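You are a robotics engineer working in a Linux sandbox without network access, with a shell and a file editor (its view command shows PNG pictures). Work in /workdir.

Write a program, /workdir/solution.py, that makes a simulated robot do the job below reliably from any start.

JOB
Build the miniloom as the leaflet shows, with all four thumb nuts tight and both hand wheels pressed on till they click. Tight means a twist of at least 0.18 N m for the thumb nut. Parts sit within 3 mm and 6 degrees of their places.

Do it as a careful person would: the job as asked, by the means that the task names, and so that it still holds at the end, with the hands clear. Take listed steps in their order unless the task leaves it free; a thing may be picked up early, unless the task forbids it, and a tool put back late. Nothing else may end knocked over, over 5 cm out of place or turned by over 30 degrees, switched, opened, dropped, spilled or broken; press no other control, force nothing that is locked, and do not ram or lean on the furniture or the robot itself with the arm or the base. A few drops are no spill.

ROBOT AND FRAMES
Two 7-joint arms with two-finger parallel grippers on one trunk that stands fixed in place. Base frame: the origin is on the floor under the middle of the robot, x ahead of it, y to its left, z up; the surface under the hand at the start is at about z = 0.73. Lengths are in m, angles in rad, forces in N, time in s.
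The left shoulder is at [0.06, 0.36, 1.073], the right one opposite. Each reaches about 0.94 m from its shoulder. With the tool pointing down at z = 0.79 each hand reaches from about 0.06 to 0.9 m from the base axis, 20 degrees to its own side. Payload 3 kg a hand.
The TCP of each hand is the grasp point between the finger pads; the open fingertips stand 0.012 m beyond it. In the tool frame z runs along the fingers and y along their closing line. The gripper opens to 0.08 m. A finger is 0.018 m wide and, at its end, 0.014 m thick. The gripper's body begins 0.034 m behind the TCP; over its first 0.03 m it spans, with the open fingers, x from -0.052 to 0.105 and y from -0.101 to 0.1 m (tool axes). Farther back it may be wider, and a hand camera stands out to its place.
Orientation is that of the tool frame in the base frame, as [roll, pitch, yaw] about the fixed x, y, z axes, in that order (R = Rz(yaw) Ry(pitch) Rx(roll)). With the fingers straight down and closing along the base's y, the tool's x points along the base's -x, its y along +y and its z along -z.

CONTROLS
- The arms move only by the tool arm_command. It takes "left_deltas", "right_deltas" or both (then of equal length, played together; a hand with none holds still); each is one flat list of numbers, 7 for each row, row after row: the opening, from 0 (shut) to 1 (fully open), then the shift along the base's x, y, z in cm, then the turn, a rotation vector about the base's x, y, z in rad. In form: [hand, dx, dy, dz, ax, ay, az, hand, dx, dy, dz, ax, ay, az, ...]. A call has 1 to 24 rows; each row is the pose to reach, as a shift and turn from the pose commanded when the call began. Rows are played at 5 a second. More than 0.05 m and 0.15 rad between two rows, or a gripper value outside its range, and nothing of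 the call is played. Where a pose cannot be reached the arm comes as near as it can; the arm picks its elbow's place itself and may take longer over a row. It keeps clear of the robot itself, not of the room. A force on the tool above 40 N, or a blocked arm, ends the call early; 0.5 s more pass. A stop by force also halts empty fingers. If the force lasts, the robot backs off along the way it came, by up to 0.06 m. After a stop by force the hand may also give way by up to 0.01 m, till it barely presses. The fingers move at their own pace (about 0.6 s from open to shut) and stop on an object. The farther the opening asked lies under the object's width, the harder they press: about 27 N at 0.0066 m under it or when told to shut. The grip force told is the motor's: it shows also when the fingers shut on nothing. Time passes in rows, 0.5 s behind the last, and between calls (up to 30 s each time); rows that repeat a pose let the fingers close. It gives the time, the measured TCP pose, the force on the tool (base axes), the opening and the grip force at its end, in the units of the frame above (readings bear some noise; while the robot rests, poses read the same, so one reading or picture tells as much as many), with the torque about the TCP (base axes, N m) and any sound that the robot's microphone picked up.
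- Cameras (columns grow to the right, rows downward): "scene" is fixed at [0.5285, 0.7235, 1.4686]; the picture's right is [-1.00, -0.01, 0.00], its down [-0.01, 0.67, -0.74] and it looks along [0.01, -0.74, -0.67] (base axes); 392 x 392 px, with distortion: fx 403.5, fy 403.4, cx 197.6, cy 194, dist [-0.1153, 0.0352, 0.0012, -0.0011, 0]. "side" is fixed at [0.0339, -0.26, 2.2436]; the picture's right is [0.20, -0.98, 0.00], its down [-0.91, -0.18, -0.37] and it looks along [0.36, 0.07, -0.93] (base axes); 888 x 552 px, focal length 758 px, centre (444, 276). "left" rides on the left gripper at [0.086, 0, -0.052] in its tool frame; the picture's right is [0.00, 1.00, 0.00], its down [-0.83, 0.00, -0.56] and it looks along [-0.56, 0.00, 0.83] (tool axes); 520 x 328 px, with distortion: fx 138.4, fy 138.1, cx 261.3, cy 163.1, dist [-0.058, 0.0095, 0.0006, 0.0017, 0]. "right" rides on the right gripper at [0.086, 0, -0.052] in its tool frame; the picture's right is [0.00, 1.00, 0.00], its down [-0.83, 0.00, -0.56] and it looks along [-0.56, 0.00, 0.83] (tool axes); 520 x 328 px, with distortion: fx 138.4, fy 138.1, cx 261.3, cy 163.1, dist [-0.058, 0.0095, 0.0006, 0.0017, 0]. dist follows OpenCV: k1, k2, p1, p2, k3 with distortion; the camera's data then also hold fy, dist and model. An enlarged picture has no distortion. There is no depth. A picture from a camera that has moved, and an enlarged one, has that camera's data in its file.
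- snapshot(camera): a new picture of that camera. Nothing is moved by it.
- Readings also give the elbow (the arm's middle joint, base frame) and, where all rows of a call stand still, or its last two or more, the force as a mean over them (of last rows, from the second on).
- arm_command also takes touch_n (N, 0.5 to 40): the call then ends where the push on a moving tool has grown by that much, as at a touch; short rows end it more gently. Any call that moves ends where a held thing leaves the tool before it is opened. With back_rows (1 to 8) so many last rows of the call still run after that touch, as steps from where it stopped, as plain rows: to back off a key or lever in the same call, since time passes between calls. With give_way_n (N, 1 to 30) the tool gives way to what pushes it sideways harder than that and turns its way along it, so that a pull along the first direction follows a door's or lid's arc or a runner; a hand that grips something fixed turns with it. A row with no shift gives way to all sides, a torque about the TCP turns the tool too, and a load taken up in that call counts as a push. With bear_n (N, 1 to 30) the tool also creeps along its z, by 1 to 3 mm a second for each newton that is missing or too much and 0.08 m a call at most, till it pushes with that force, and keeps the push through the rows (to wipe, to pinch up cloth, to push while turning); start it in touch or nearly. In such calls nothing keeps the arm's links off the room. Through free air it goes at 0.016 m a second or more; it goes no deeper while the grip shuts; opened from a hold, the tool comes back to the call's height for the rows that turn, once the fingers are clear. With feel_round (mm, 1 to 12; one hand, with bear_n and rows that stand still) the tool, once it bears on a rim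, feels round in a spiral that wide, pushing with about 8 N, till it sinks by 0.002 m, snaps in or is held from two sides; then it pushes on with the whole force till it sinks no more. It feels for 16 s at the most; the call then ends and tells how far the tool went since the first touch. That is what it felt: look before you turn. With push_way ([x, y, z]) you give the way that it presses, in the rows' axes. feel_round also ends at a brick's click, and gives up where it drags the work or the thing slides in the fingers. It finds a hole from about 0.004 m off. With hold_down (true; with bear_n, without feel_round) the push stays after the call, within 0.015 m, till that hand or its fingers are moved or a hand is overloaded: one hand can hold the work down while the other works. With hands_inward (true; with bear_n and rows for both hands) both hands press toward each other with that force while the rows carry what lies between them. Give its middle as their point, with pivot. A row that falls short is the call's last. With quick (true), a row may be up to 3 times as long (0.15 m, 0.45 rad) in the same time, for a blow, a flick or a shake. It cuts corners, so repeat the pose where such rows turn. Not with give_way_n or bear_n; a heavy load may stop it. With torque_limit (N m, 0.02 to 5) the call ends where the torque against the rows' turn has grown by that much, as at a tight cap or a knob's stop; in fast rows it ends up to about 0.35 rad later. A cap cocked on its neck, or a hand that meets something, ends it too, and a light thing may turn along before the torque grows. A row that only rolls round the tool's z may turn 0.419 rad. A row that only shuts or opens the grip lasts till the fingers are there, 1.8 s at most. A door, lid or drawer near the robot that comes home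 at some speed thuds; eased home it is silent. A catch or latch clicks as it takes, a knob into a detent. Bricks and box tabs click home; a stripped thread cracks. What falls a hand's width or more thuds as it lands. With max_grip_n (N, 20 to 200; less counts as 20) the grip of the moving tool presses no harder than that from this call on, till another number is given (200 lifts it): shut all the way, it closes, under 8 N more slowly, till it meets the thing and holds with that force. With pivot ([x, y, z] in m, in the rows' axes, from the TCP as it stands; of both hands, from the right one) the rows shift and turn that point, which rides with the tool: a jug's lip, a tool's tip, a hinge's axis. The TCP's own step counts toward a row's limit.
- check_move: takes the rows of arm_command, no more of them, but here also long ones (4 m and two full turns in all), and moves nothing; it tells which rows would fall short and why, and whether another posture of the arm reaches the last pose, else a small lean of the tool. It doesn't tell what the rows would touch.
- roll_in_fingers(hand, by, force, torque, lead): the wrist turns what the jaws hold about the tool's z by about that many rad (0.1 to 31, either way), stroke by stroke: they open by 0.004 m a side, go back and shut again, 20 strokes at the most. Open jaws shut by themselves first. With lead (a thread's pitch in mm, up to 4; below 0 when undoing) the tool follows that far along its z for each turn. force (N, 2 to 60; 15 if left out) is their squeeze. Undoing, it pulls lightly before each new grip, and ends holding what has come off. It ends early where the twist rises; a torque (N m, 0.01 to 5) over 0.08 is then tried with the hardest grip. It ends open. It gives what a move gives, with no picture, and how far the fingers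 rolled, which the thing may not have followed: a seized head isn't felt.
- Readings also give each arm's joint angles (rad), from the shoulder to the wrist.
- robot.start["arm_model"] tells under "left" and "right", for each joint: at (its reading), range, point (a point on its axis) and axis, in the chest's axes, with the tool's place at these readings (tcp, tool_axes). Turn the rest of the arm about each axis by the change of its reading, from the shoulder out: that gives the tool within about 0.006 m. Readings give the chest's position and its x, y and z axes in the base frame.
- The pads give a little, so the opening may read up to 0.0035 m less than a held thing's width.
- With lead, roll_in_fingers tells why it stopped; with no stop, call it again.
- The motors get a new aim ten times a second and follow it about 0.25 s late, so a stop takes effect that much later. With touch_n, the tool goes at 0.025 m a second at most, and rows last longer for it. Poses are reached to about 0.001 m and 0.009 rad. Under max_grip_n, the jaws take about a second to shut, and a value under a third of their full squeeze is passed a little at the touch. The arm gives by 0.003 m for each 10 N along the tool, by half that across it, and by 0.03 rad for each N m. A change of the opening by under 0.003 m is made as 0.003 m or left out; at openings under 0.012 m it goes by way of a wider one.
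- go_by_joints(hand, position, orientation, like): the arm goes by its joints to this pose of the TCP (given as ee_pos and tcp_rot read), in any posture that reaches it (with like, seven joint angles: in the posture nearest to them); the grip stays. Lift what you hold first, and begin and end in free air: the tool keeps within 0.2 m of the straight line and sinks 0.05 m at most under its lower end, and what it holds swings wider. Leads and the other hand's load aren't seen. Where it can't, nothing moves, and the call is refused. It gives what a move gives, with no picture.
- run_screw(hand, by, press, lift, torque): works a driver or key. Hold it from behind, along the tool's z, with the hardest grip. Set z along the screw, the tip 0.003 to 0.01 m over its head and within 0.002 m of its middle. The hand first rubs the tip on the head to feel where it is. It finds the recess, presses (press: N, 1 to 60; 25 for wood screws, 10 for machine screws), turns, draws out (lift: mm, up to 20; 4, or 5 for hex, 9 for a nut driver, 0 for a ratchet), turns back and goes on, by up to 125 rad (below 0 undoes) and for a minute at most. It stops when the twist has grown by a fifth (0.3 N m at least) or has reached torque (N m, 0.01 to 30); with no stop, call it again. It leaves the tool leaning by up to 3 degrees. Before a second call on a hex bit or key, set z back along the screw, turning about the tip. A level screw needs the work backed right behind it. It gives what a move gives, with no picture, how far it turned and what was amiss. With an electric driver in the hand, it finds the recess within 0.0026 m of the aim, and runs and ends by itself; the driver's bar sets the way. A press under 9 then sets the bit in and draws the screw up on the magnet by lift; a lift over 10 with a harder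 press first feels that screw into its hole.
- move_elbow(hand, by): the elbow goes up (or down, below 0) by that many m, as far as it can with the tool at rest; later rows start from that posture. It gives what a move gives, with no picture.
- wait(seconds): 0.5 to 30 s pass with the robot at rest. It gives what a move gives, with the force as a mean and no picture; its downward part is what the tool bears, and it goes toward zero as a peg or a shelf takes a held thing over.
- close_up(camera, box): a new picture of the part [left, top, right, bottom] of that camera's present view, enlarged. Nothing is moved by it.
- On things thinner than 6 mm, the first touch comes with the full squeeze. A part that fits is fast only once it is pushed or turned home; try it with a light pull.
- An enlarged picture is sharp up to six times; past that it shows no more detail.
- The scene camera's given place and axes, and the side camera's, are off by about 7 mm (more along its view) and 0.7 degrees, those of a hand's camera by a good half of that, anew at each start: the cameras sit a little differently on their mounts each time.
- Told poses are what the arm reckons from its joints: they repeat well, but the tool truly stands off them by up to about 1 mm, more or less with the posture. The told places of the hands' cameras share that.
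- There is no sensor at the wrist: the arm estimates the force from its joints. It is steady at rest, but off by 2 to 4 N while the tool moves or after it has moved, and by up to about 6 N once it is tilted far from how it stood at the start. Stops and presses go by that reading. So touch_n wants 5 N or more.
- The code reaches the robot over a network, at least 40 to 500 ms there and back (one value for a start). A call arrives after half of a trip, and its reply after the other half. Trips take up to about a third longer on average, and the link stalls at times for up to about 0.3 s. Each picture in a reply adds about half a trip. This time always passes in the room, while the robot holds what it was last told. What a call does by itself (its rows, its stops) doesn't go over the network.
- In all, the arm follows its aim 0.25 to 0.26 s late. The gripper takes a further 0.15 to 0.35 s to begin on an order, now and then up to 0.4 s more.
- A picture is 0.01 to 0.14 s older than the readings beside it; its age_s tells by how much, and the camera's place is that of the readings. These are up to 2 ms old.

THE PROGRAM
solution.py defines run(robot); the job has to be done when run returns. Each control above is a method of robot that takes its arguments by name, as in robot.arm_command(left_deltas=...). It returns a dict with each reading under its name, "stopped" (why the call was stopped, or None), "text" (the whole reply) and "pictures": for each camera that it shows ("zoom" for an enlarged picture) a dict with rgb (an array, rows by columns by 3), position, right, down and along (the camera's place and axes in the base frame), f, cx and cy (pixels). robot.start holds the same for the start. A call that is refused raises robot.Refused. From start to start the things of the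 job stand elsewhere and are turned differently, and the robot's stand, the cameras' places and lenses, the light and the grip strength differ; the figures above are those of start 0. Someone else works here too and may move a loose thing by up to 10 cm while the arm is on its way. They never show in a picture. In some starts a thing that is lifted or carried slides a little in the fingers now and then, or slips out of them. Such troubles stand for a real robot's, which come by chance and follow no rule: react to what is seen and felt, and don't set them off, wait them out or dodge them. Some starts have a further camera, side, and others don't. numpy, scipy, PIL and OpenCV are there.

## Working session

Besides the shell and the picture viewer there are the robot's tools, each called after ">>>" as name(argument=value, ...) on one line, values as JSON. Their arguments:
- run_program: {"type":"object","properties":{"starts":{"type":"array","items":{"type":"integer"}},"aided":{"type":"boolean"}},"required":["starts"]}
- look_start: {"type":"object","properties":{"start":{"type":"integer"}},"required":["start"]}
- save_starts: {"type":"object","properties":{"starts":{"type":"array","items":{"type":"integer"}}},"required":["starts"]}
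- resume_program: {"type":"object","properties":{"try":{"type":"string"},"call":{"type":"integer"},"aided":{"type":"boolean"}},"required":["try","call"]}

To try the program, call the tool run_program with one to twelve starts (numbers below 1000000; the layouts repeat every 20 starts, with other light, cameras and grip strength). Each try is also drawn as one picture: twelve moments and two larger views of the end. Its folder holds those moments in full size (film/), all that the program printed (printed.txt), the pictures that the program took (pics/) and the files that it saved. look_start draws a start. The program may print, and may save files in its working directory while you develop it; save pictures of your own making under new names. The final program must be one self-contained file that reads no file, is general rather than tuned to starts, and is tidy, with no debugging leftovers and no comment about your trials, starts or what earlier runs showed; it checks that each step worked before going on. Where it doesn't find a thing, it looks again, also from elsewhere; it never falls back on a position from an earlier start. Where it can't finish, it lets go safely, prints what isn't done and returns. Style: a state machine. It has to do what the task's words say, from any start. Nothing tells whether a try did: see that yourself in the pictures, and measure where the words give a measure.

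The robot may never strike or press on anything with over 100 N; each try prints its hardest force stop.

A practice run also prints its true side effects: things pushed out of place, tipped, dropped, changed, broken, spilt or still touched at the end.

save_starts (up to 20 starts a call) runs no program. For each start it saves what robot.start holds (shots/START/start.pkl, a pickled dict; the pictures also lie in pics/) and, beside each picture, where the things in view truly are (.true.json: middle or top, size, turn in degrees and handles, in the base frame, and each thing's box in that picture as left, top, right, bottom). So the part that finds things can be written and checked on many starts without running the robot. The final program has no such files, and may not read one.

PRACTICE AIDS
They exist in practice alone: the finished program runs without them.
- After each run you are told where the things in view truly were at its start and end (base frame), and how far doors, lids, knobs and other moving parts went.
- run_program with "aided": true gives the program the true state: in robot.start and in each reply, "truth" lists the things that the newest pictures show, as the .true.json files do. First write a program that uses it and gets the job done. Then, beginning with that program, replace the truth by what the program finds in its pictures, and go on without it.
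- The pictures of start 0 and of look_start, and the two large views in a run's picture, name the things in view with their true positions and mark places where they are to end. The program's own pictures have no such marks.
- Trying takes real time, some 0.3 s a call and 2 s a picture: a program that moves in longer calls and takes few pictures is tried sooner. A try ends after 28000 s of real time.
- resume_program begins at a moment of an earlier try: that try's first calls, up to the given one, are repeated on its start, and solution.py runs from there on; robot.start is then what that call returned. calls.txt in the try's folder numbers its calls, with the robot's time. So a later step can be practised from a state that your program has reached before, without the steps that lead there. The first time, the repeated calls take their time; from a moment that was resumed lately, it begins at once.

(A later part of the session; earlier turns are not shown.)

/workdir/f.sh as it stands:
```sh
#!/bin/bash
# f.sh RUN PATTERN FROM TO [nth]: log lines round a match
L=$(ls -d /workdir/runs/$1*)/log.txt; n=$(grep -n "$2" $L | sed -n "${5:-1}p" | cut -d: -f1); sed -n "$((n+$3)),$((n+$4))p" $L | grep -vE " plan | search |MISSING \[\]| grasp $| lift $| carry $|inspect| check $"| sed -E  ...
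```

>>> run_program(starts=[103,107,109,110,111,112,113,115,116,119,101,117])

```text
start 103: the program crashed; ended at 1603 s after 892 calls; force stops 3, the hardest at 42 N; side effects: sl frame0 is still touched; sl keeper1 is still touched; sl wheel0 is still touched; picture: runs/033_start103/film.png
truly, at the start (base frame, m): side frame middle [0.43, 0.245, 0.79], turned -90.0 degrees; keeper strip middle [0.423, 0.294, 0.735], turned -88.0 degrees; cross rail middle [0.42, 0.349, 0.736], turned 2.0 degrees; loom beam middle [0.524, 0.418, 0.743], turned -87.0 degrees; heddle block middle [0.229, 0.077, 0.76], turned -54.0 degrees; side frame middle [0.43, -0.115, 0.79], turned -90.0 degrees; keeper strip middle [0.389, -0.168, 0.735], turned -91.0 degrees; cross rail middle [0.383, -0.217, 0.736], turned -7.0 degrees; loom beam middle [0.524, -0.287, 0.743], turned -90.0 degrees; heddle block middle [0.245, -0.237, 0.76], turned -139.0 degrees; stretcher middle [0.43, 0.468, 0.747], turned 0.0 degrees; small heddle middle [0.43, -0.338, 0.773], turned 0.0 degrees; thumb nut middle [0.226, 0.2, 0.736], turned 171.0 degrees; thumb nut middle [0.26, 0.314, 0.736], turned 122.0 degrees; hand wheel middle [0.25, 0.44, 0.761], turned 90.0 degrees; thumb nut middle [0.326, -0.284, 0.736], turned 105.0 degrees
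truly, at the end (base frame, m): side frame middle [0.403, 0.168, 0.794], turned -91.0 degrees; keeper strip middle [0.401, -0.011, 0.821], turned 90.0 degrees; cross rail middle [0.294, 0.079, 0.832], turned -91.0 degrees; loom beam middle [0.337, 0.086, 0.795], turned 180.0 degrees; heddle block middle [0.214, 0.07, 0.76], turned 0.0 degrees; side frame middle [0.401, -0.011, 0.794], turned -91.0 degrees; keeper strip middle [0.403, 0.168, 0.821], turned 89.0 degrees; cross rail middle [0.51, 0.077, 0.832], turned 90.0 degrees; loom beam middle [0.467, 0.071, 0.795], turned -1.0 degrees; heddle block middle [0.245, -0.237, 0.76], turned -139.0 degrees; stretcher middle [0.402, 0.079, 0.775], turned -91.0 degrees; small heddle middle [0.467, -0.338, 0.773], turned 0.0 degrees; thumb nut middle [0.295, 0.169, 0.844], turned -108.0 degrees; thumb nut middle [0.293, -0.01, 0.844], turned 173.0 degrees; hand wheel middle [0.337, -0.029, 0.771], turned 0.0 degrees; thumb nut middle [0.511, 0.167, 0.844], turned -169.0 degrees
lift: stopped in row 6 (right hand): the held thing left the tool; the commanded pose is now the measured one
grasp: the hand touched something over the keeper
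sight: stopped in row 4 (left hand): the held thing left the tool; the commanded pose is now the measured one
lift: stopped in row 6 (right hand): the held thing left the tool; the commanded pose is now the measured one
lift: stopped in row 6 (right hand): the held thing left the tool; the commanded pose is now the measured one
press: the wheel does not click
press: the wheel does not click
Traceback (most recent call last):
  File "solution.py", line 2225, in run
    if RESUME is None: return Builder(robot).run()
                              ~~~~~~~~~~~~~~~~~~^^
  File "solution.py", line 1550, in run
    state = self.step(state)
  File "solution.py", line 2210, in dstep
    out=_step(B,state)
  File "solution.py", line 1554, in step
    return state()
  File "solution.py", line 1754, in recover
    arm.grip(min(arm.width + 0.012, job.source.opening(job.grasp)))
                                    ~~~~~~~~~~~~~~~~~~^^^^^^^^^^^
  File "solution.py", line 961, in opening
    return (grasp.width + 5) * MM + max(self.gaps(grasp).min(), 0)
                                        ~~~~~~~~~^^^^^^^
  File "solution.py", line 923, in gaps
    points, owners = self.crowd
                     ^^^^^^^^^^
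  File "solution.py", line 915, in crowd
    points, owners = np.vstack(skins), np.repeat(np.arange(len(skins)), [len(skin) for skin in skins])
                     ~~~~~~~~~^^^^^^^
ValueError: need at least one array to concatenate

start 107: the program ran to its end; ended at 2213 s after 1180 calls; force stops 1, the hardest at 76 N; side effects: none; picture: runs/033_start107/film.png
truly, at the start (base frame, m): side frame middle [0.43, 0.145, 0.79], turned -90.0 degrees; keeper strip middle [0.508, 0.194, 0.735], turned 92.0 degrees; cross rail middle [0.435, 0.257, 0.736], turned 4.0 degrees; loom beam middle [0.469, 0.327, 0.743], turned -78.0 degrees; heddle block middle [0.25, 0.292, 0.76], turned -166.0 degrees; side frame middle [0.43, -0.215, 0.79], turned -90.0 degrees; keeper strip middle [0.4, -0.265, 0.735], turned -87.0 degrees; cross rail middle [0.413, -0.536, 0.736], turned 164.0 degrees; loom beam middle [0.438, -0.385, 0.743], turned -91.0 degrees; heddle block middle [0.393, -0.325, 0.76], turned 170.0 degrees; stretcher middle [0.473, 0.394, 0.745], turned 2.0 degrees; small heddle middle [0.43, -0.438, 0.773], turned 0.0 degrees; thumb nut middle [0.23, 0.075, 0.736], turned 68.0 degrees; thumb nut middle [0.305, 0.104, 0.736], turned -80.0 degrees; hand wheel middle [0.25, 0.34, 0.761], turned 90.0 degrees; thumb nut middle [0.215, -0.219, 0.736], turned 29.0 degrees
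truly, at the end (base frame, m): side frame middle [0.405, 0.058, 0.794], turned -89.0 degrees; keeper strip middle [0.406, 0.059, 0.821], turned -90.0 degrees; cross rail middle [0.298, -0.032, 0.832], turned -90.0 degrees; loom beam middle [0.342, -0.037, 0.795], turned 0.0 degrees; heddle block middle [0.302, 0.233, 0.76], turned 90.0 degrees; side frame middle [0.407, -0.121, 0.794], turned -90.0 degrees; keeper strip middle [0.407, -0.121, 0.821], turned 90.0 degrees; cross rail middle [0.515, -0.031, 0.832], turned 90.0 degrees; loom beam middle [0.471, -0.037, 0.795], turned 0.0 degrees; heddle block middle [0.393, -0.325, 0.76], turned 170.0 degrees; stretcher middle [0.406, -0.031, 0.775], turned 90.0 degrees; small heddle middle [0.511, -0.438, 0.772], turned 0.0 degrees; thumb nut middle [0.515, -0.121, 0.844], turned -51.0 degrees; thumb nut middle [0.513, 0.059, 0.844], turned -174.0 degrees; hand wheel middle [0.471, -0.14, 0.795], turned 0.0 degrees; thumb nut middle [0.297, 0.057, 0.844], turned 106.0 degrees
approach: the arm fell short
check: the nut is not where it was put
sight: no way leads there
sight: no way leads there
sight: no way leads there
sight: no way leads there
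sight: no way leads there
sight: no way leads there
sight: no way leads there
sight: no way leads there
carry: stopped in row 2 (right hand): the held thing left the tool; the commanded pose is now the measured one
carry: stopped in row 3 (right hand): the held thing left the tool; the commanded pose is now the measured one
sight: no way leads there
sight: no way leads there
sight: no way leads there
sight: no way leads there
sight: no way leads there
sight: no way leads there
sight: no way leads there
sight: no way leads there
carry: stopped in row 3 (right hand): the force on the tool passed its limit at 76 N (the readings are from after the stop); the commanded pose is now the measured one
not fitted: wheel, block, block, heddle

start 109: the program ran to its end; ended at 1445 s after 761 calls; force stops 0; side effects: none; picture: runs/033_start109/film.png
truly, at the start (base frame, m): side frame middle [0.58, 0.095, 0.79], turned -90.0 degrees; keeper strip middle [0.591, 0.15, 0.735], turned -82.0 degrees; cross rail middle [0.544, 0.211, 0.736], turned -4.0 degrees; loom beam middle [0.636, 0.265, 0.743], turned -92.0 degrees; heddle block middle [0.389, 0.04, 0.76], turned -160.0 degrees; side frame middle [0.58, -0.265, 0.79], turned -90.0 degrees; keeper strip middle [0.641, -0.329, 0.735], turned -90.0 degrees; cross rail middle [0.604, -0.372, 0.736], turned 0.0 degrees; loom beam middle [0.475, -0.412, 0.743], turned -90.0 degrees; heddle block middle [0.433, -0.34, 0.76], turned -63.0 degrees; stretcher middle [0.58, 0.318, 0.747], turned 0.0 degrees; small heddle middle [0.58, -0.488, 0.773], turned 0.0 degrees; thumb nut middle [0.402, 0.151, 0.736], turned -167.0 degrees; thumb nut middle [0.36, 0.201, 0.736], turned -36.0 degrees; hand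 wheel middle [0.4, 0.29, 0.761], turned 90.0 degrees; thumb nut middle [0.454, -0.569, 0.736], turned 46.0 degrees
truly, at the end (base frame, m): side frame middle [0.549, 0.022, 0.794], turned -89.0 degrees; keeper strip middle [0.549, 0.022, 0.821], turned 91.0 degrees; cross rail middle [0.659, -0.067, 0.832], turned -89.0 degrees; loom beam middle [0.486, -0.074, 0.795], turned 1.0 degrees; heddle block middle [0.55, 0.021, 0.847], turned -89.0 degrees; side frame middle [0.552, -0.158, 0.794], turned -89.0 degrees; keeper strip middle [0.551, -0.158, 0.821], turned -89.0 degrees; cross rail middle [0.442, -0.07, 0.832], turned 91.0 degrees; loom beam middle [0.616, -0.073, 0.795], turned 0.0 degrees; heddle block middle [0.552, -0.158, 0.847], turned 91.0 degrees; stretcher middle [0.55, -0.068, 0.775], turned -89.0 degrees; small heddle middle [0.551, -0.068, 0.841], turned 91.0 degrees; thumb nut middle [0.657, 0.023, 0.844], turned 156.0 degrees; thumb nut middle [0.441, 0.02, 0.844], turned 174.0 degrees; hand wheel middle [0.617, -0.176, 0.795], turned 1.0 degrees; thumb nut middle [0.444, -0.159, 0.844], turned -24.0 degrees
The miniloom is built.

start 110: the program ran to its end; ended at 1432 s after 788 calls; force stops 0; side effects: none; picture: runs/033_start110/film.png
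truly, at the start (base frame, m): side frame middle [0.58, 0.145, 0.79], turned -90.0 degrees; keeper strip middle [0.583, 0.212, 0.735], turned -90.0 degrees; cross rail middle [0.615, 0.267, 0.736], turned 0.0 degrees; loom beam middle [0.552, 0.314, 0.743], turned -88.0 degrees; heddle block middle [0.379, -0.091, 0.76], turned 168.0 degrees; side frame middle [0.58, -0.215, 0.79], turned -90.0 degrees; keeper strip middle [0.675, -0.359, 0.735], turned -85.0 degrees; cross rail middle [0.536, -0.538, 0.736], turned 9.0 degrees; loom beam middle [0.577, -0.271, 0.743], turned -94.0 degrees; heddle block middle [0.367, 0.073, 0.76], turned -131.0 degrees; stretcher middle [0.58, 0.368, 0.747], turned 0.0 degrees; small heddle middle [0.58, -0.438, 0.773], turned 0.0 degrees; thumb nut middle [0.41, 0.225, 0.736], turned 123.0 degrees; thumb nut middle [0.541, 0.407, 0.736], turned -115.0 degrees; hand wheel middle [0.4, 0.34, 0.761], turned 90.0 degrees; thumb nut middle [0.413, -0.174, 0.736], turned -177.0 degrees
truly, at the end (base frame, m): side frame middle [0.558, 0.061, 0.794], turned -90.0 degrees; keeper strip middle [0.558, 0.061, 0.821], turned -90.0 degrees; cross rail middle [0.45, -0.029, 0.832], turned -90.0 degrees; loom beam middle [0.623, -0.034, 0.795], turned 0.0 degrees; heddle block middle [0.559, -0.119, 0.847], turned -90.0 degrees; side frame middle [0.558, -0.119, 0.794], turned -90.0 degrees; keeper strip middle [0.559, -0.119, 0.821], turned 90.0 degrees; cross rail middle [0.666, -0.028, 0.832], turned 91.0 degrees; loom beam middle [0.493, -0.035, 0.795], turned 0.0 degrees; heddle block middle [0.558, 0.061, 0.847], turned -90.0 degrees; stretcher middle [0.558, -0.029, 0.775], turned -90.0 degrees; small heddle middle [0.559, -0.028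, 0.841], turned 90.0 degrees; thumb nut middle [0.45, 0.06, 0.844], turned 100.0 degrees; thumb nut middle [0.666, 0.061, 0.844], turned 161.0 degrees; hand wheel middle [0.494, -0.138, 0.795], turned 0.0 degrees; thumb nut middle [0.666, -0.119, 0.844], turned 131.0 degrees
sight: stopped in row 5 (right hand): the held thing left the tool; the commanded pose is now the measured one
The miniloom is built.

start 111: the program ran to its end; ended at 1890 s after 873 calls; force stops 0; side effects: none; picture: runs/033_start111/film.png
truly, at the start (base frame, m): side frame middle [0.68, 0.095, 0.79], turned -90.0 degrees; keeper strip middle [0.672, 0.148, 0.735], turned -88.0 degrees; cross rail middle [0.698, 0.194, 0.736], turned 0.0 degrees; loom beam middle [0.692, 0.267, 0.743], turned -88.0 degrees; heddle block middle [0.45, 0.378, 0.76], turned -12.0 degrees; side frame middle [0.68, -0.265, 0.79], turned -90.0 degrees; keeper strip middle [0.661, -0.311, 0.735], turned -94.0 degrees; cross rail middle [0.679, -0.357, 0.736], turned 0.0 degrees; loom beam middle [0.625, -0.4, 0.743], turned -90.0 degrees; heddle block middle [0.465, -0.179, 0.76], turned -48.0 degrees; stretcher middle [0.619, 0.359, 0.745], turned -159.0 degrees; small heddle middle [0.68, -0.488, 0.773], turned 0.0 degrees; thumb nut middle [0.479, -0.052, 0.736], turned 163.0 degrees; thumb nut middle [0.51, 0.21, 0.736], turned 45.0 degrees; hand wheel middle [0.5, 0.29, 0.761], turned 90.0 degrees; thumb nut middle [0.485, 0.041, 0.736], turned 14.0 degrees
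truly, at the end (base frame, m): side frame middle [0.656, 0.009, 0.794], turned -91.0 degrees; keeper strip middle [0.656, 0.009, 0.821], turned -90.0 degrees; cross rail middle [0.763, -0.083, 0.832], turned -91.0 degrees; loom beam middle [0.59, -0.086, 0.795], turned -1.0 degrees; heddle block middle [0.656, 0.009, 0.847], turned -90.0 degrees; side frame middle [0.654, -0.171, 0.794], turned -91.0 degrees; keeper strip middle [0.654, -0.171, 0.821], turned 89.0 degrees; cross rail middle [0.547, -0.079, 0.832], turned 89.0 degrees; loom beam middle [0.72, -0.087, 0.795], turned -1.0 degrees; heddle block middle [0.653, -0.171, 0.847], turned 89.0 degrees; stretcher middle [0.655, -0.082, 0.775], turned 89.0 degrees; small heddle middle [0.655, -0.078, 0.841], turned 89.0 degrees; thumb nut middle [0.762, -0.172, 0.844], turned -160.0 degrees; thumb nut middle [0.548, 0.01, 0.844], turned 8.0 degrees; hand wheel middle [0.589, -0.19, 0.795], turned 0.0 degrees; thumb nut middle [0.764, 0.008, 0.844], turned -28.0 degrees
retry: the keeper has turned too far in the fingers
set_down: something is in the way of the keeper
set_down: something is in the way of the keeper
check: the keeper is not where it was put
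sight: stopped in row 5 (left hand): the held thing left the tool; the commanded pose is now the measured one
The miniloom is built.

start 112: the program ran to its end; ended at 1473 s after 766 calls; force stops 0; side effects: none; picture: runs/033_start112/film.png
truly, at the start (base frame, m): side frame middle [0.58, 0.095, 0.79], turned -90.0 degrees; keeper strip middle [0.559, 0.06, 0.735], turned 91.0 degrees; cross rail middle [0.613, 0.17, 0.736], turned -2.0 degrees; loom beam middle [0.602, 0.26, 0.743], turned -86.0 degrees; heddle block middle [0.378, -0.124, 0.76], turned -59.0 degrees; side frame middle [0.58, -0.265, 0.79], turned -90.0 degrees; keeper strip middle [0.477, -0.323, 0.735], turned -86.0 degrees; cross rail middle [0.601, -0.376, 0.736], turned -3.0 degrees; loom beam middle [0.572, -0.431, 0.743], turned -92.0 degrees; heddle block middle [0.446, -0.627, 0.76], turned -92.0 degrees; stretcher middle [0.58, 0.318, 0.747], turned 0.0 degrees; small heddle middle [0.58, -0.488, 0.773], turned 0.0 degrees; thumb nut middle [0.389, 0.341, 0.736], turned 172.0 degrees; thumb nut middle [0.407, 0.214, 0.736], turned -112.0 degrees; hand wheel middle [0.4, 0.29, 0.761], turned 90.0 degrees; thumb nut middle [0.594, -0.571, 0.736], turned 2.0 degrees
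truly, at the end (base frame, m): side frame middle [0.556, -0.171, 0.794], turned -89.0 degrees; keeper strip middle [0.553, 0.008, 0.821], turned 91.0 degrees; cross rail middle [0.447, -0.082, 0.832], turned -89.0 degrees; loom beam middle [0.49, -0.087, 0.795], turned 1.0 degrees; heddle block middle [0.553, 0.009, 0.847], turned -89.0 degrees; side frame middle [0.553, 0.009, 0.794], turned -89.0 degrees; keeper strip middle [0.556, -0.171, 0.821], turned -90.0 degrees; cross rail middle [0.662, -0.079, 0.832], turned 91.0 degrees; loom beam middle [0.619, -0.086, 0.795], turned 1.0 degrees; heddle block middle [0.555, -0.171, 0.847], turned -90.0 degrees; stretcher middle [0.554, -0.081, 0.775], turned -89.0 degrees; small heddle middle [0.554, -0.08, 0.841], turned 91.0 degrees; thumb nut middle [0.661, 0.01, 0.844], turned 176.0 degrees; thumb nut middle [0.445, 0.007, 0.844], turned 74.0 degrees; hand wheel middle [0.62, -0.189, 0.795], turned -180.0 degrees; thumb nut middle [0.448, -0.172, 0.844], turned -8.0 degrees
The miniloom is built.

start 113: the program ran to its end; ended at 1609 s after 775 calls; force stops 1, the hardest at 40 N; side effects: none; picture: runs/033_start113/film.png
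truly, at the start (base frame, m): side frame middle [0.58, 0.145, 0.79], turned -90.0 degrees; keeper strip middle [0.562, 0.204, 0.735], turned -87.0 degrees; cross rail middle [0.577, 0.251, 0.736], turned 0.0 degrees; loom beam middle [0.643, 0.304, 0.743], turned -95.0 degrees; heddle block middle [0.473, 0.108, 0.76], turned 80.0 degrees; side frame middle [0.58, -0.215, 0.79], turned -90.0 degrees; keeper strip middle [0.609, -0.269, 0.735], turned -94.0 degrees; cross rail middle [0.597, -0.322, 0.736], turned 2.0 degrees; loom beam middle [0.565, -0.384, 0.743], turned -91.0 degrees; heddle block middle [0.383, -0.122, 0.76], turned -178.0 degrees; stretcher middle [0.568, 0.424, 0.745], turned -164.0 degrees; small heddle middle [0.58, -0.438, 0.773], turned 0.0 degrees; thumb nut middle [0.419, 0.249, 0.736], turned 15.0 degrees; thumb nut middle [0.377, 0.068, 0.736], turned -65.0 degrees; hand wheel middle [0.4, 0.34, 0.761], turned 90.0 degrees; thumb nut middle [0.398, -0.357, 0.736], turned -17.0 degrees
truly, at the end (base frame, m): side frame middle [0.545, 0.06, 0.794], turned -87.0 degrees; keeper strip middle [0.545, 0.06, 0.821], turned -87.0 degrees; cross rail middle [0.442, -0.035, 0.832], turned -87.0 degrees; loom beam middle [0.486, -0.039, 0.795], turned 3.0 degrees; heddle block middle [0.544, 0.06, 0.847], turned 93.0 degrees; side frame middle [0.555, -0.119, 0.794], turned -87.0 degrees; keeper strip middle [0.554, -0.119, 0.821], turned 93.0 degrees; cross rail middle [0.657, -0.023, 0.832], turned -87.0 degrees; loom beam middle [0.615, -0.031, 0.795], turned 3.0 degrees; heddle block middle [0.554, -0.119, 0.847], turned -87.0 degrees; stretcher middle [0.55, -0.029, 0.775], turned 93.0 degrees; small heddle middle [0.549, -0.028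, 0.841], turned 93.0 degrees; thumb nut middle [0.437, 0.054, 0.844], turned -122.0 degrees; thumb nut middle [0.653, 0.066, 0.844], turned 88.0 degrees; hand wheel middle [0.62, -0.134, 0.795], turned -177.0 degrees; thumb nut middle [0.447, -0.125, 0.844], turned 0.0 degrees
The miniloom is built.

start 115: the program ran to its end; ended at 2227 s after 920 calls; force stops 0; side effects: none; picture: runs/033_start115/film.png
truly, at the start (base frame, m): side frame middle [0.48, 0.195, 0.79], turned -90.0 degrees; keeper strip middle [0.5, 0.25, 0.735], turned -90.0 degrees; cross rail middle [0.441, 0.293, 0.736], turned -2.0 degrees; loom beam middle [0.452, 0.369, 0.743], turned -83.0 degrees; heddle block middle [0.307, 0.269, 0.76], turned 169.0 degrees; side frame middle [0.48, -0.165, 0.79], turned -90.0 degrees; keeper strip middle [0.496, -0.211, 0.735], turned -89.0 degrees; cross rail middle [0.506, -0.469, 0.736], turned -165.0 degrees; loom beam middle [0.476, -0.332, 0.743], turned -89.0 degrees; heddle block middle [0.481, -0.27, 0.76], turned -109.0 degrees; stretcher middle [0.496, 0.461, 0.745], turned -177.0 degrees; small heddle middle [0.48, -0.388, 0.773], turned 0.0 degrees; thumb nut middle [0.348, 0.452, 0.736], turned -116.0 degrees; thumb nut middle [0.283, 0.119, 0.736], turned -90.0 degrees; hand wheel middle [0.3, 0.39, 0.761], turned 90.0 degrees; thumb nut middle [0.343, -0.431, 0.736], turned -90.0 degrees
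truly, at the end (base frame, m): side frame middle [0.455, 0.107, 0.794], turned -90.0 degrees; keeper strip middle [0.455, 0.107, 0.821], turned -90.0 degrees; cross rail middle [0.348, 0.018, 0.832], turned -90.0 degrees; loom beam middle [0.39, 0.011, 0.795], turned 0.0 degrees; heddle block middle [0.455, 0.107, 0.847], turned -90.0 degrees; side frame middle [0.455, -0.073, 0.794], turned -90.0 degrees; keeper strip middle [0.456, -0.072, 0.821], turned -90.0 degrees; cross rail middle [0.563, 0.017, 0.832], turned -90.0 degrees; loom beam middle [0.52, 0.012, 0.795], turned 0.0 degrees; heddle block middle [0.456, -0.072, 0.847], turned -90.0 degrees; stretcher middle [0.455, 0.017, 0.775], turned 90.0 degrees; small heddle middle [0.455, 0.015, 0.841], turned 90.0 degrees; thumb nut middle [0.347, -0.073, 0.844], turned -91.0 degrees; thumb nut middle [0.563, -0.073, 0.844], turned -83.0 degrees; hand wheel middle [0.391, -0.092, 0.795], turned 0.0 degrees; thumb nut middle [0.563, 0.107, 0.844], turned -5.0 degrees
carry: stopped in row 4 (right hand): the held thing left the tool; the commanded pose is now the measured one
carry: stopped in row 18 (right hand): the held thing left the tool; the commanded pose is now the measured one
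The miniloom is built.

start 116: the program ran to its end; ended at 1940 s after 1010 calls; force stops 1, the hardest at 54 N; side effects: none; picture: runs/033_start116/film.png
truly, at the start (base frame, m): side frame middle [0.63, 0.095, 0.79], turned -90.0 degrees; keeper strip middle [0.634, 0.147, 0.735], turned -89.0 degrees; cross rail middle [0.618, 0.191, 0.736], turned 2.0 degrees; loom beam middle [0.659, 0.269, 0.743], turned -92.0 degrees; heddle block middle [0.524, 0.252, 0.76], turned -19.0 degrees; side frame middle [0.63, -0.265, 0.79], turned -90.0 degrees; keeper strip middle [0.657, -0.311, 0.735], turned -91.0 degrees; cross rail middle [0.542, -0.579, 0.736], turned 10.0 degrees; loom beam middle [0.732, -0.395, 0.743], turned -77.0 degrees; heddle block middle [0.414, -0.191, 0.76], turned -142.0 degrees; stretcher middle [0.63, 0.318, 0.747], turned 0.0 degrees; small heddle middle [0.63, -0.488, 0.773], turned 0.0 degrees; thumb nut middle [0.434, 0.23, 0.736], turned 140.0 degrees; thumb nut middle [0.43, -0.04, 0.736], turned -142.0 degrees; hand wheel middle [0.45, 0.29, 0.761], turned 90.0 degrees; thumb nut middle [0.522, -0.389, 0.736], turned -128.0 degrees
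truly, at the end (base frame, m): side frame middle [0.607, 0.012, 0.794], turned -89.0 degrees; keeper strip middle [0.608, 0.012, 0.821], turned 91.0 degrees; cross rail middle [0.502, -0.08, 0.832], turned -89.0 degrees; loom beam middle [0.544, -0.084, 0.795], turned 1.0 degrees; heddle block middle [0.607, 0.012, 0.847], turned 91.0 degrees; side frame middle [0.61, -0.167, 0.794], turned -89.0 degrees; keeper strip middle [0.611, -0.168, 0.821], turned 91.0 degrees; cross rail middle [0.717, -0.077, 0.832], turned 91.0 degrees; loom beam middle [0.674, -0.082, 0.795], turned 1.0 degrees; heddle block middle [0.611, -0.168, 0.847], turned 91.0 degrees; stretcher middle [0.609, -0.078, 0.775], turned -89.0 degrees; small heddle middle [0.609, -0.078, 0.841], turned 91.0 degrees; thumb nut middle [0.5, 0.01, 0.844], turned 8.0 degrees; thumb nut middle [0.715, 0.014, 0.844], turned -136.0 degrees; hand wheel middle [0.546, -0.188, 0.795], turned -179.0 degrees; thumb nut middle [0.718, -0.166, 0.844], turned -105.0 degrees
lift: stopped in row 5 (right hand): the held thing left the tool; the commanded pose is now the measured one
sight: stopped in row 2 (right hand): the force on the tool passed its limit at 54 N (the readings are from after the stop); the commanded pose is now the measured one
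lay_down: the wheel had to be laid down
sight: stopped in row 4 (right hand): the held thing left the tool; the commanded pose is now the measured one
lay_down: the block had to be laid down
The miniloom is built.

start 119: the program ran to its end; ended at 1517 s after 828 calls; force stops 0; side effects: none; picture: runs/033_start119/film.png
truly, at the start (base frame, m): side frame middle [0.63, 0.145, 0.79], turned -90.0 degrees; keeper strip middle [0.637, 0.221, 0.735], turned -89.0 degrees; cross rail middle [0.586, 0.268, 0.736], turned 0.0 degrees; loom beam middle [0.66, 0.316, 0.743], turned -93.0 degrees; heddle block middle [0.504, 0.108, 0.76], turned 101.0 degrees; side frame middle [0.63, -0.215, 0.79], turned -90.0 degrees; keeper strip middle [0.583, -0.263, 0.735], turned -90.0 degrees; cross rail middle [0.65, -0.32, 0.736], turned 0.0 degrees; loom beam middle [0.619, -0.377, 0.743], turned -83.0 degrees; heddle block middle [0.406, -0.223, 0.76], turned -127.0 degrees; stretcher middle [0.602, 0.409, 0.745], turned 18.0 degrees; small heddle middle [0.63, -0.438, 0.773], turned 0.0 degrees; thumb nut middle [0.512, 0.324, 0.736], turned 34.0 degrees; thumb nut middle [0.401, 0.137, 0.736], turned -15.0 degrees; hand wheel middle [0.45, 0.34, 0.761], turned 90.0 degrees; thumb nut middle [0.476, -0.548, 0.736], turned -50.0 degrees
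truly, at the end (base frame, m): side frame middle [0.607, 0.068, 0.794], turned -89.0 degrees; keeper strip middle [0.607, 0.068, 0.821], turned -89.0 degrees; cross rail middle [0.501, -0.023, 0.832], turned -89.0 degrees; loom beam middle [0.543, -0.028, 0.795], turned 1.0 degrees; heddle block middle [0.607, 0.068, 0.847], turned 91.0 degrees; side frame middle [0.61, -0.111, 0.794], turned -89.0 degrees; keeper strip middle [0.61, -0.111, 0.821], turned -89.0 degrees; cross rail middle [0.717, -0.02, 0.832], turned 91.0 degrees; loom beam middle [0.674, -0.026, 0.795], turned 1.0 degrees; heddle block middle [0.61, -0.111, 0.847], turned 91.0 degrees; stretcher middle [0.609, -0.021, 0.775], turned 91.0 degrees; small heddle middle [0.608, -0.02, 0.841], turned 91.0 degrees; thumb nut middle [0.715, 0.07, 0.844], turned 27.0 degrees; thumb nut middle [0.499, 0.067, 0.844], turned -102.0 degrees; hand wheel middle [0.545, -0.131, 0.795], turned 1.0 degrees; thumb nut middle [0.502, -0.113, 0.844], turned -30.0 degrees
lift: stopped in row 5 (left hand): the held thing left the tool; the commanded pose is now the measured one
retry: the nut has turned too far in the fingers
check: the nut is not where it was put
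The miniloom is built.

start 101: the program ran to its end; ended at 2425 s after 1135 calls; force stops 3, the hardest at 51 N; side effects: none; picture: runs/033_start101/film.png
truly, at the start (base frame, m): side frame middle [0.63, 0.145, 0.79], turned -90.0 degrees; keeper strip middle [0.674, 0.423, 0.735], turned 103.0 degrees; cross rail middle [0.727, 0.193, 0.736], turned -2.0 degrees; loom beam middle [0.68, 0.305, 0.743], turned -90.0 degrees; heddle block middle [0.604, 0.108, 0.76], turned -84.0 degrees; side frame middle [0.63, -0.215, 0.79], turned -90.0 degrees; keeper strip middle [0.61, -0.271, 0.735], turned -88.0 degrees; cross rail middle [0.687, -0.542, 0.736], turned -29.0 degrees; loom beam middle [0.658, -0.36, 0.743], turned -75.0 degrees; heddle block middle [0.437, -0.498, 0.76], turned 160.0 degrees; stretcher middle [0.63, 0.368, 0.747], turned 0.0 degrees; small heddle middle [0.63, -0.438, 0.773], turned 0.0 degrees; thumb nut middle [0.501, 0.328, 0.736], turned 81.0 degrees; thumb nut middle [0.511, 0.407, 0.736], turned 59.0 degrees; hand wheel middle [0.45, 0.34, 0.761], turned 90.0 degrees; thumb nut middle [0.497, -0.578, 0.736], turned -83.0 degrees
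truly, at the end (base frame, m): side frame middle [0.605, 0.057, 0.794], turned 90.0 degrees; keeper strip middle [0.605, 0.057, 0.821], turned -90.0 degrees; cross rail middle [0.497, -0.033, 0.832], turned 90.0 degrees; loom beam middle [0.54, -0.038, 0.795], turned 0.0 degrees; heddle block middle [0.606, 0.057, 0.847], turned -90.0 degrees; side frame middle [0.605, -0.122, 0.794], turned -90.0 degrees; keeper strip middle [0.606, -0.122, 0.821], turned -90.0 degrees; cross rail middle [0.713, -0.032, 0.832], turned -90.0 degrees; loom beam middle [0.67, -0.038, 0.795], turned 0.0 degrees; heddle block middle [0.606, -0.123, 0.847], turned -90.0 degrees; stretcher middle [0.605, -0.032, 0.775], turned -90.0 degrees; small heddle middle [0.606, -0.031, 0.841], turned 90.0 degrees; thumb nut middle [0.497, 0.058, 0.844], turned 12.0 degrees; thumb nut middle [0.713, -0.122, 0.844], turned -77.0 degrees; hand wheel middle [0.541, -0.141, 0.795], turned -180.0 degrees; thumb nut middle [0.497, -0.123, 0.844], turned -142.0 degrees
sight: stopped in row 3 (left hand): the held thing left the tool; the commanded pose is now the measured one
lift: stopped in row 6 (right hand): the held thing left the tool; the commanded pose is now the measured one
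sight: stopped in row 2 (right hand): the force on the tool passed its limit at 51 N (the readings are from after the stop); the commanded pose is now the measured one
sight: stopped in row 2 (right hand): the force on the tool passed its limit at 44 N (the readings are from after the stop); the commanded pose is now the measured one
sight: stopped in row 3 (right hand): the held thing left the tool; the commanded pose is now the measured one
sight: stopped in row 2 (right hand): the held thing left the tool; the commanded pose is now the measured one
grasp: the hand touched something over the block
approach: stopped in row 4 (right hand): the arm was blocked; the commanded pose is now the measured one
carry: stopped in row 14 (right hand): the held thing left the tool; the commanded pose is now the measured one
The miniloom is built.

start 117: the program ran to its end; ended at 1634 s after 799 calls; force stops 0; side effects: none; picture: runs/033_start117/film.png
truly, at the start (base frame, m): side frame middle [0.58, 0.145, 0.79], turned -90.0 degrees; keeper strip middle [0.548, 0.18, 0.735], turned -90.0 degrees; cross rail middle [0.382, 0.01, 0.736], turned 97.0 degrees; loom beam middle [0.685, 0.281, 0.743], turned -88.0 degrees; heddle block middle [0.576, 0.231, 0.76], turned -48.0 degrees; side frame middle [0.58, -0.215, 0.79], turned -90.0 degrees; keeper strip middle [0.521, -0.537, 0.735], turned -86.0 degrees; cross rail middle [0.616, -0.27, 0.736], turned 5.0 degrees; loom beam middle [0.568, -0.394, 0.743], turned -84.0 degrees; heddle block middle [0.475, -0.325, 0.76], turned 119.0 degrees; stretcher middle [0.558, 0.411, 0.745], turned -20.0 degrees; small heddle middle [0.58, -0.438, 0.773], turned 0.0 degrees; thumb nut middle [0.47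, 0.311, 0.736], turned -18.0 degrees; thumb nut middle [0.375, 0.181, 0.736], turned -164.0 degrees; hand wheel middle [0.4, 0.34, 0.761], turned 90.0 degrees; thumb nut middle [0.371, -0.133, 0.736], turned 2.0 degrees
truly, at the end (base frame, m): side frame middle [0.557, 0.059, 0.794], turned -92.0 degrees; keeper strip middle [0.558, 0.059, 0.821], turned -92.0 degrees; cross rail middle [0.662, -0.035, 0.832], turned 88.0 degrees; loom beam middle [0.49, -0.035, 0.795], turned -2.0 degrees; heddle block middle [0.558, 0.059, 0.847], turned -92.0 degrees; side frame middle [0.552, -0.121, 0.794], turned -92.0 degrees; keeper strip middle [0.552, -0.121, 0.821], turned -92.0 degrees; cross rail middle [0.447, -0.028, 0.832], turned 88.0 degrees; loom beam middle [0.619, -0.038, 0.795], turned -2.0 degrees; heddle block middle [0.552, -0.121, 0.847], turned 88.0 degrees; stretcher middle [0.555, -0.032, 0.775], turned -92.0 degrees; small heddle middle [0.555, -0.03, 0.841], turned 88.0 degrees; thumb nut middle [0.665, 0.056, 0.844], turned -65.0 degrees; thumb nut middle [0.449, 0.062, 0.844], turned 166.0 degrees; hand wheel middle [0.616, -0.142, 0.795], turned 178.0 degrees; thumb nut middle [0.66, -0.125, 0.844], turned 5.0 degrees
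align: the rail has turned too far in the fingers
The miniloom is built.
```

```bash
cd /workdir; grep -E "approach ==" runs/033_start103/log.txt | grep -E "beam|wheel" | sed -E 's/\.0([],])/\1/g; s/, / /g' | cut -c1-130; W=130 ./f.sh 033_start103 "left the tool" -3 40 1 | head -36; sed -n '/def right_way_round/,/def at_rest/p;/def tip_shows/,/^$/p' src/g_find.py | head -50
```

```text
132 t243 r245 approach == left beam mid -10 pitch 0 cost 0.5 from [124 353 -7] to [-66 -0 46] 
152 t278 r278 approach == right beam mid 40 pitch 0 cost 1.7 from [124 -352 -7] to [65 -1 46] 
725 t1324 r1891 approach == right wheel mid -6 pitch -30 cost 1.4 from [-155 378 11] to [-68 -108 45] 
732 t1336 r1897 approach == right wheel mid -5 pitch -37 cost 1.5 from [-155 378 11] to [-68 -108 45] 
737 t1339 r1899 approach == right wheel mid -6 pitch -29 cost 1.7 from [-155 378 11] to [-68 -108 45] 
741 t1341 r1901 approach == right wheel mid -6 pitch -29 cost 1.8 from [-155 378 11] to [-68 -108 45] 
820 t1473 r2276 approach == left wheel mid -1 pitch 0 cost 8.0 from [-64 -134 -7] to [46 -66 326] HANDOVER
   locate keeper [0.95 0.97 0.95] [-0.1 0.3 0 0 -0 -1.5]
   stop: stopped in row 6 (right hand): the held thing left the tool; the commanded pose is now the measured one
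      at [43.1 -142.8 -66.9]
185 t336 recover  q [0.3 0.4 0.1 2.6 -0.3 0.2 -2.4]
   cand keeper False [0.85 0.83 0.93] [391 -167 735] [-0 -0 1]
198 t359 approach == left keeper mid -30 pitch 0 cost 1.4 from [-14 -232 -15] to [-0 91 71] 
   locate keeper [0.98 0.99 0.94] [-0.7 0.3 0 -0 -0 -6.1]
210 t384 sight short -66.3 err [45 -322.5 0 5.5 -2.9 3120.2] F [-0.8 -1.5 -2.9] w 15.5
   held [0.95 0.94] 174 [0.3 -1.2 3.2 0.2 58.9 5.6]
   loom [0.92 0.84] 329 [-0.7 -1.3 0.2 -0.3 0.7 -2.7]
214 t393 align short 56.2 err [0.9 0.5 0 0.4 60.2 3.7] F [-2.1 -1 -0.4] w 15.5
   held [0.95 0.94] 171 [-0.1 0.4 -0.2 -0.1 -0.3 -0.1]
   loom [0.93 0.84] 618 [-0.7 -1.2 0.2 -0.6 0.7 -3.2]
217 t396 thread short 37.8 err [-0 0.2 0 4.2 -5.1 -3.7] F [0.3 -1.5 -1.4] w 15.5 q [0.6 -0.1 -0 2.8 -0.1 0.3 0.7]
   held [0.96 0.79] 173 [0.1 -0.4 0.1 0.1 1.1 -0.4]
   stop: stopped in row 14 (left hand): touch
      at [0.5 0.1 0.1]
220 t405 release short 0.1 err [0.5 0.1 0 -3.1 0 -3.7] F [1.5 -1.1 -0.2] w 15.5
   loom [0.89 0.7] 778 [-0.7 -1 0.4 -0.7 0.5 -4.6]
   locate keeper [0.91 0.98 0.81] [0.1 0 0 0 0 -0.2]
223 t409 approach == left keeper mid -30 pitch 0 cost 1.8 from [17 229 -15] to [-1 -91 71] 
   locate keeper [0.97 0.99 0.9] [-0.1 0.2 0.1 -0 0 -1.7]
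   stop: stopped in row 7 (left hand): the force on the tool passed its limit at 40 N (the readings are from after the 
232 t424 recover  q [0.4 0.4 -0.2 2.6 0.5 0.1 -3.3]
233 t426 approach == left keeper mid -45 pitch 0 cost 2.0 from [17 229 -15] to [-1 -91 71] 
   locate keeper [-0.02 0.14 -0.4] [-1.2 0.7 0 -0 -0 -28.9]
    def tip_shows(self, frame):
        """The evidence for bright metal where a beam in this pose has its long tip."""
        points, evidence = carry(frame, np.outer([103, 105, 107], X * MM)), []
        for backdrop in self.backdrops:
            pixels, inside = backdrop.view.project(points)
            if backdrop.view in self.nearest(frame[:3, 3]) and inside.all():
                pixels = tuple(np.int32(np.round(pixels)).T[::-1])
                if (backdrop.height[pixels] < points[:, 2]).all():
                    evidence.append(backdrop.evidence('rail', pixels).mean())
        return np.median(evidence) if evidence else 0

    def right_way_round(self, kind, sighting):
        """The sighting, or a surer one with the part turned over where it lies."""
        frame, shape = sighting.frame, SHAPES[kind]
        if kind == 'beam':
            return self.at_rest(kind, max((frame, frame @ at(0, 0, 0, 180)), key=self.tip_shows), 4)
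        middle, rivals = pose(shape.skin.mean(0)), []
        for rotation in (X / 2,) if kind in ('keeper', 'rail') else (X, Y, Z):
            turned = frame @ middle @ pose(rotation=turn(np.pi * rotation)) @ inverse(middle)
            rise = carry(frame, shape.corners)[:, 2].min() - carry(turned, shape.corners)[:, 2].min()
            rivals.append(self.at_rest(kind, shifted(turned, rise * Z), 5))
        rival = max(rivals, key=lambda other: other.sure)
        return rival if rival.sure > sighting.sure + 0.015 else sighting

    def best_of(self, kind, frames, upright):
        """The surest sighting from any of these poses that does not run into a known body, or None."""
        sightings = [self.at_rest(kind, frame, 7) for frame in frames]
        best = max((sighting for sighting in sightings if not overlaps(Body(kind, sighting.frame), self.known)),
                   key=lambda sighting: sighting.sure, default=None)
        return self.right_way_round(kind, best) if best and (kind == 'beam' or not upright) else best


def find_parts(bench, views, low, high, guesses, upright):
    """Adds to the bench the missing parts that the views show at the guessed poses or within the bounds,
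    the large and the clear ones first. Returns the places that are worth a closer look."""
    scene, leads = Scene(views, bench.table, bench.bodies()), {}
    low, high = np.maximum(low, bench.low - 0.03), np.minimum(high, bench.high + 0.06)

    def tries(kind):
        yield from ([frame] for other, frame in guesses if other == kind)
        volume = Volume(kind, scene.backdrops, low, high, upright)
        yield from (volume.candidates() for _ in range(bench.unfound(kind) + 3))

    for bar, kind in itertools.product((SURE, LIKELY), sorted(SEATS, key=lambda kind: -len(SHAPES[kind].skin))):
        for frames in tries(kind) if bench.unfound(kind) else ():
            sighting = scene.best_of(kind, frames, upright)
            if sighting and sighting.sure > bar:
                bench.loose.append(Body(kind, sighting.frame))
                scene.add(bench.loose[-1])
                if not bench.unfound(kind):
```

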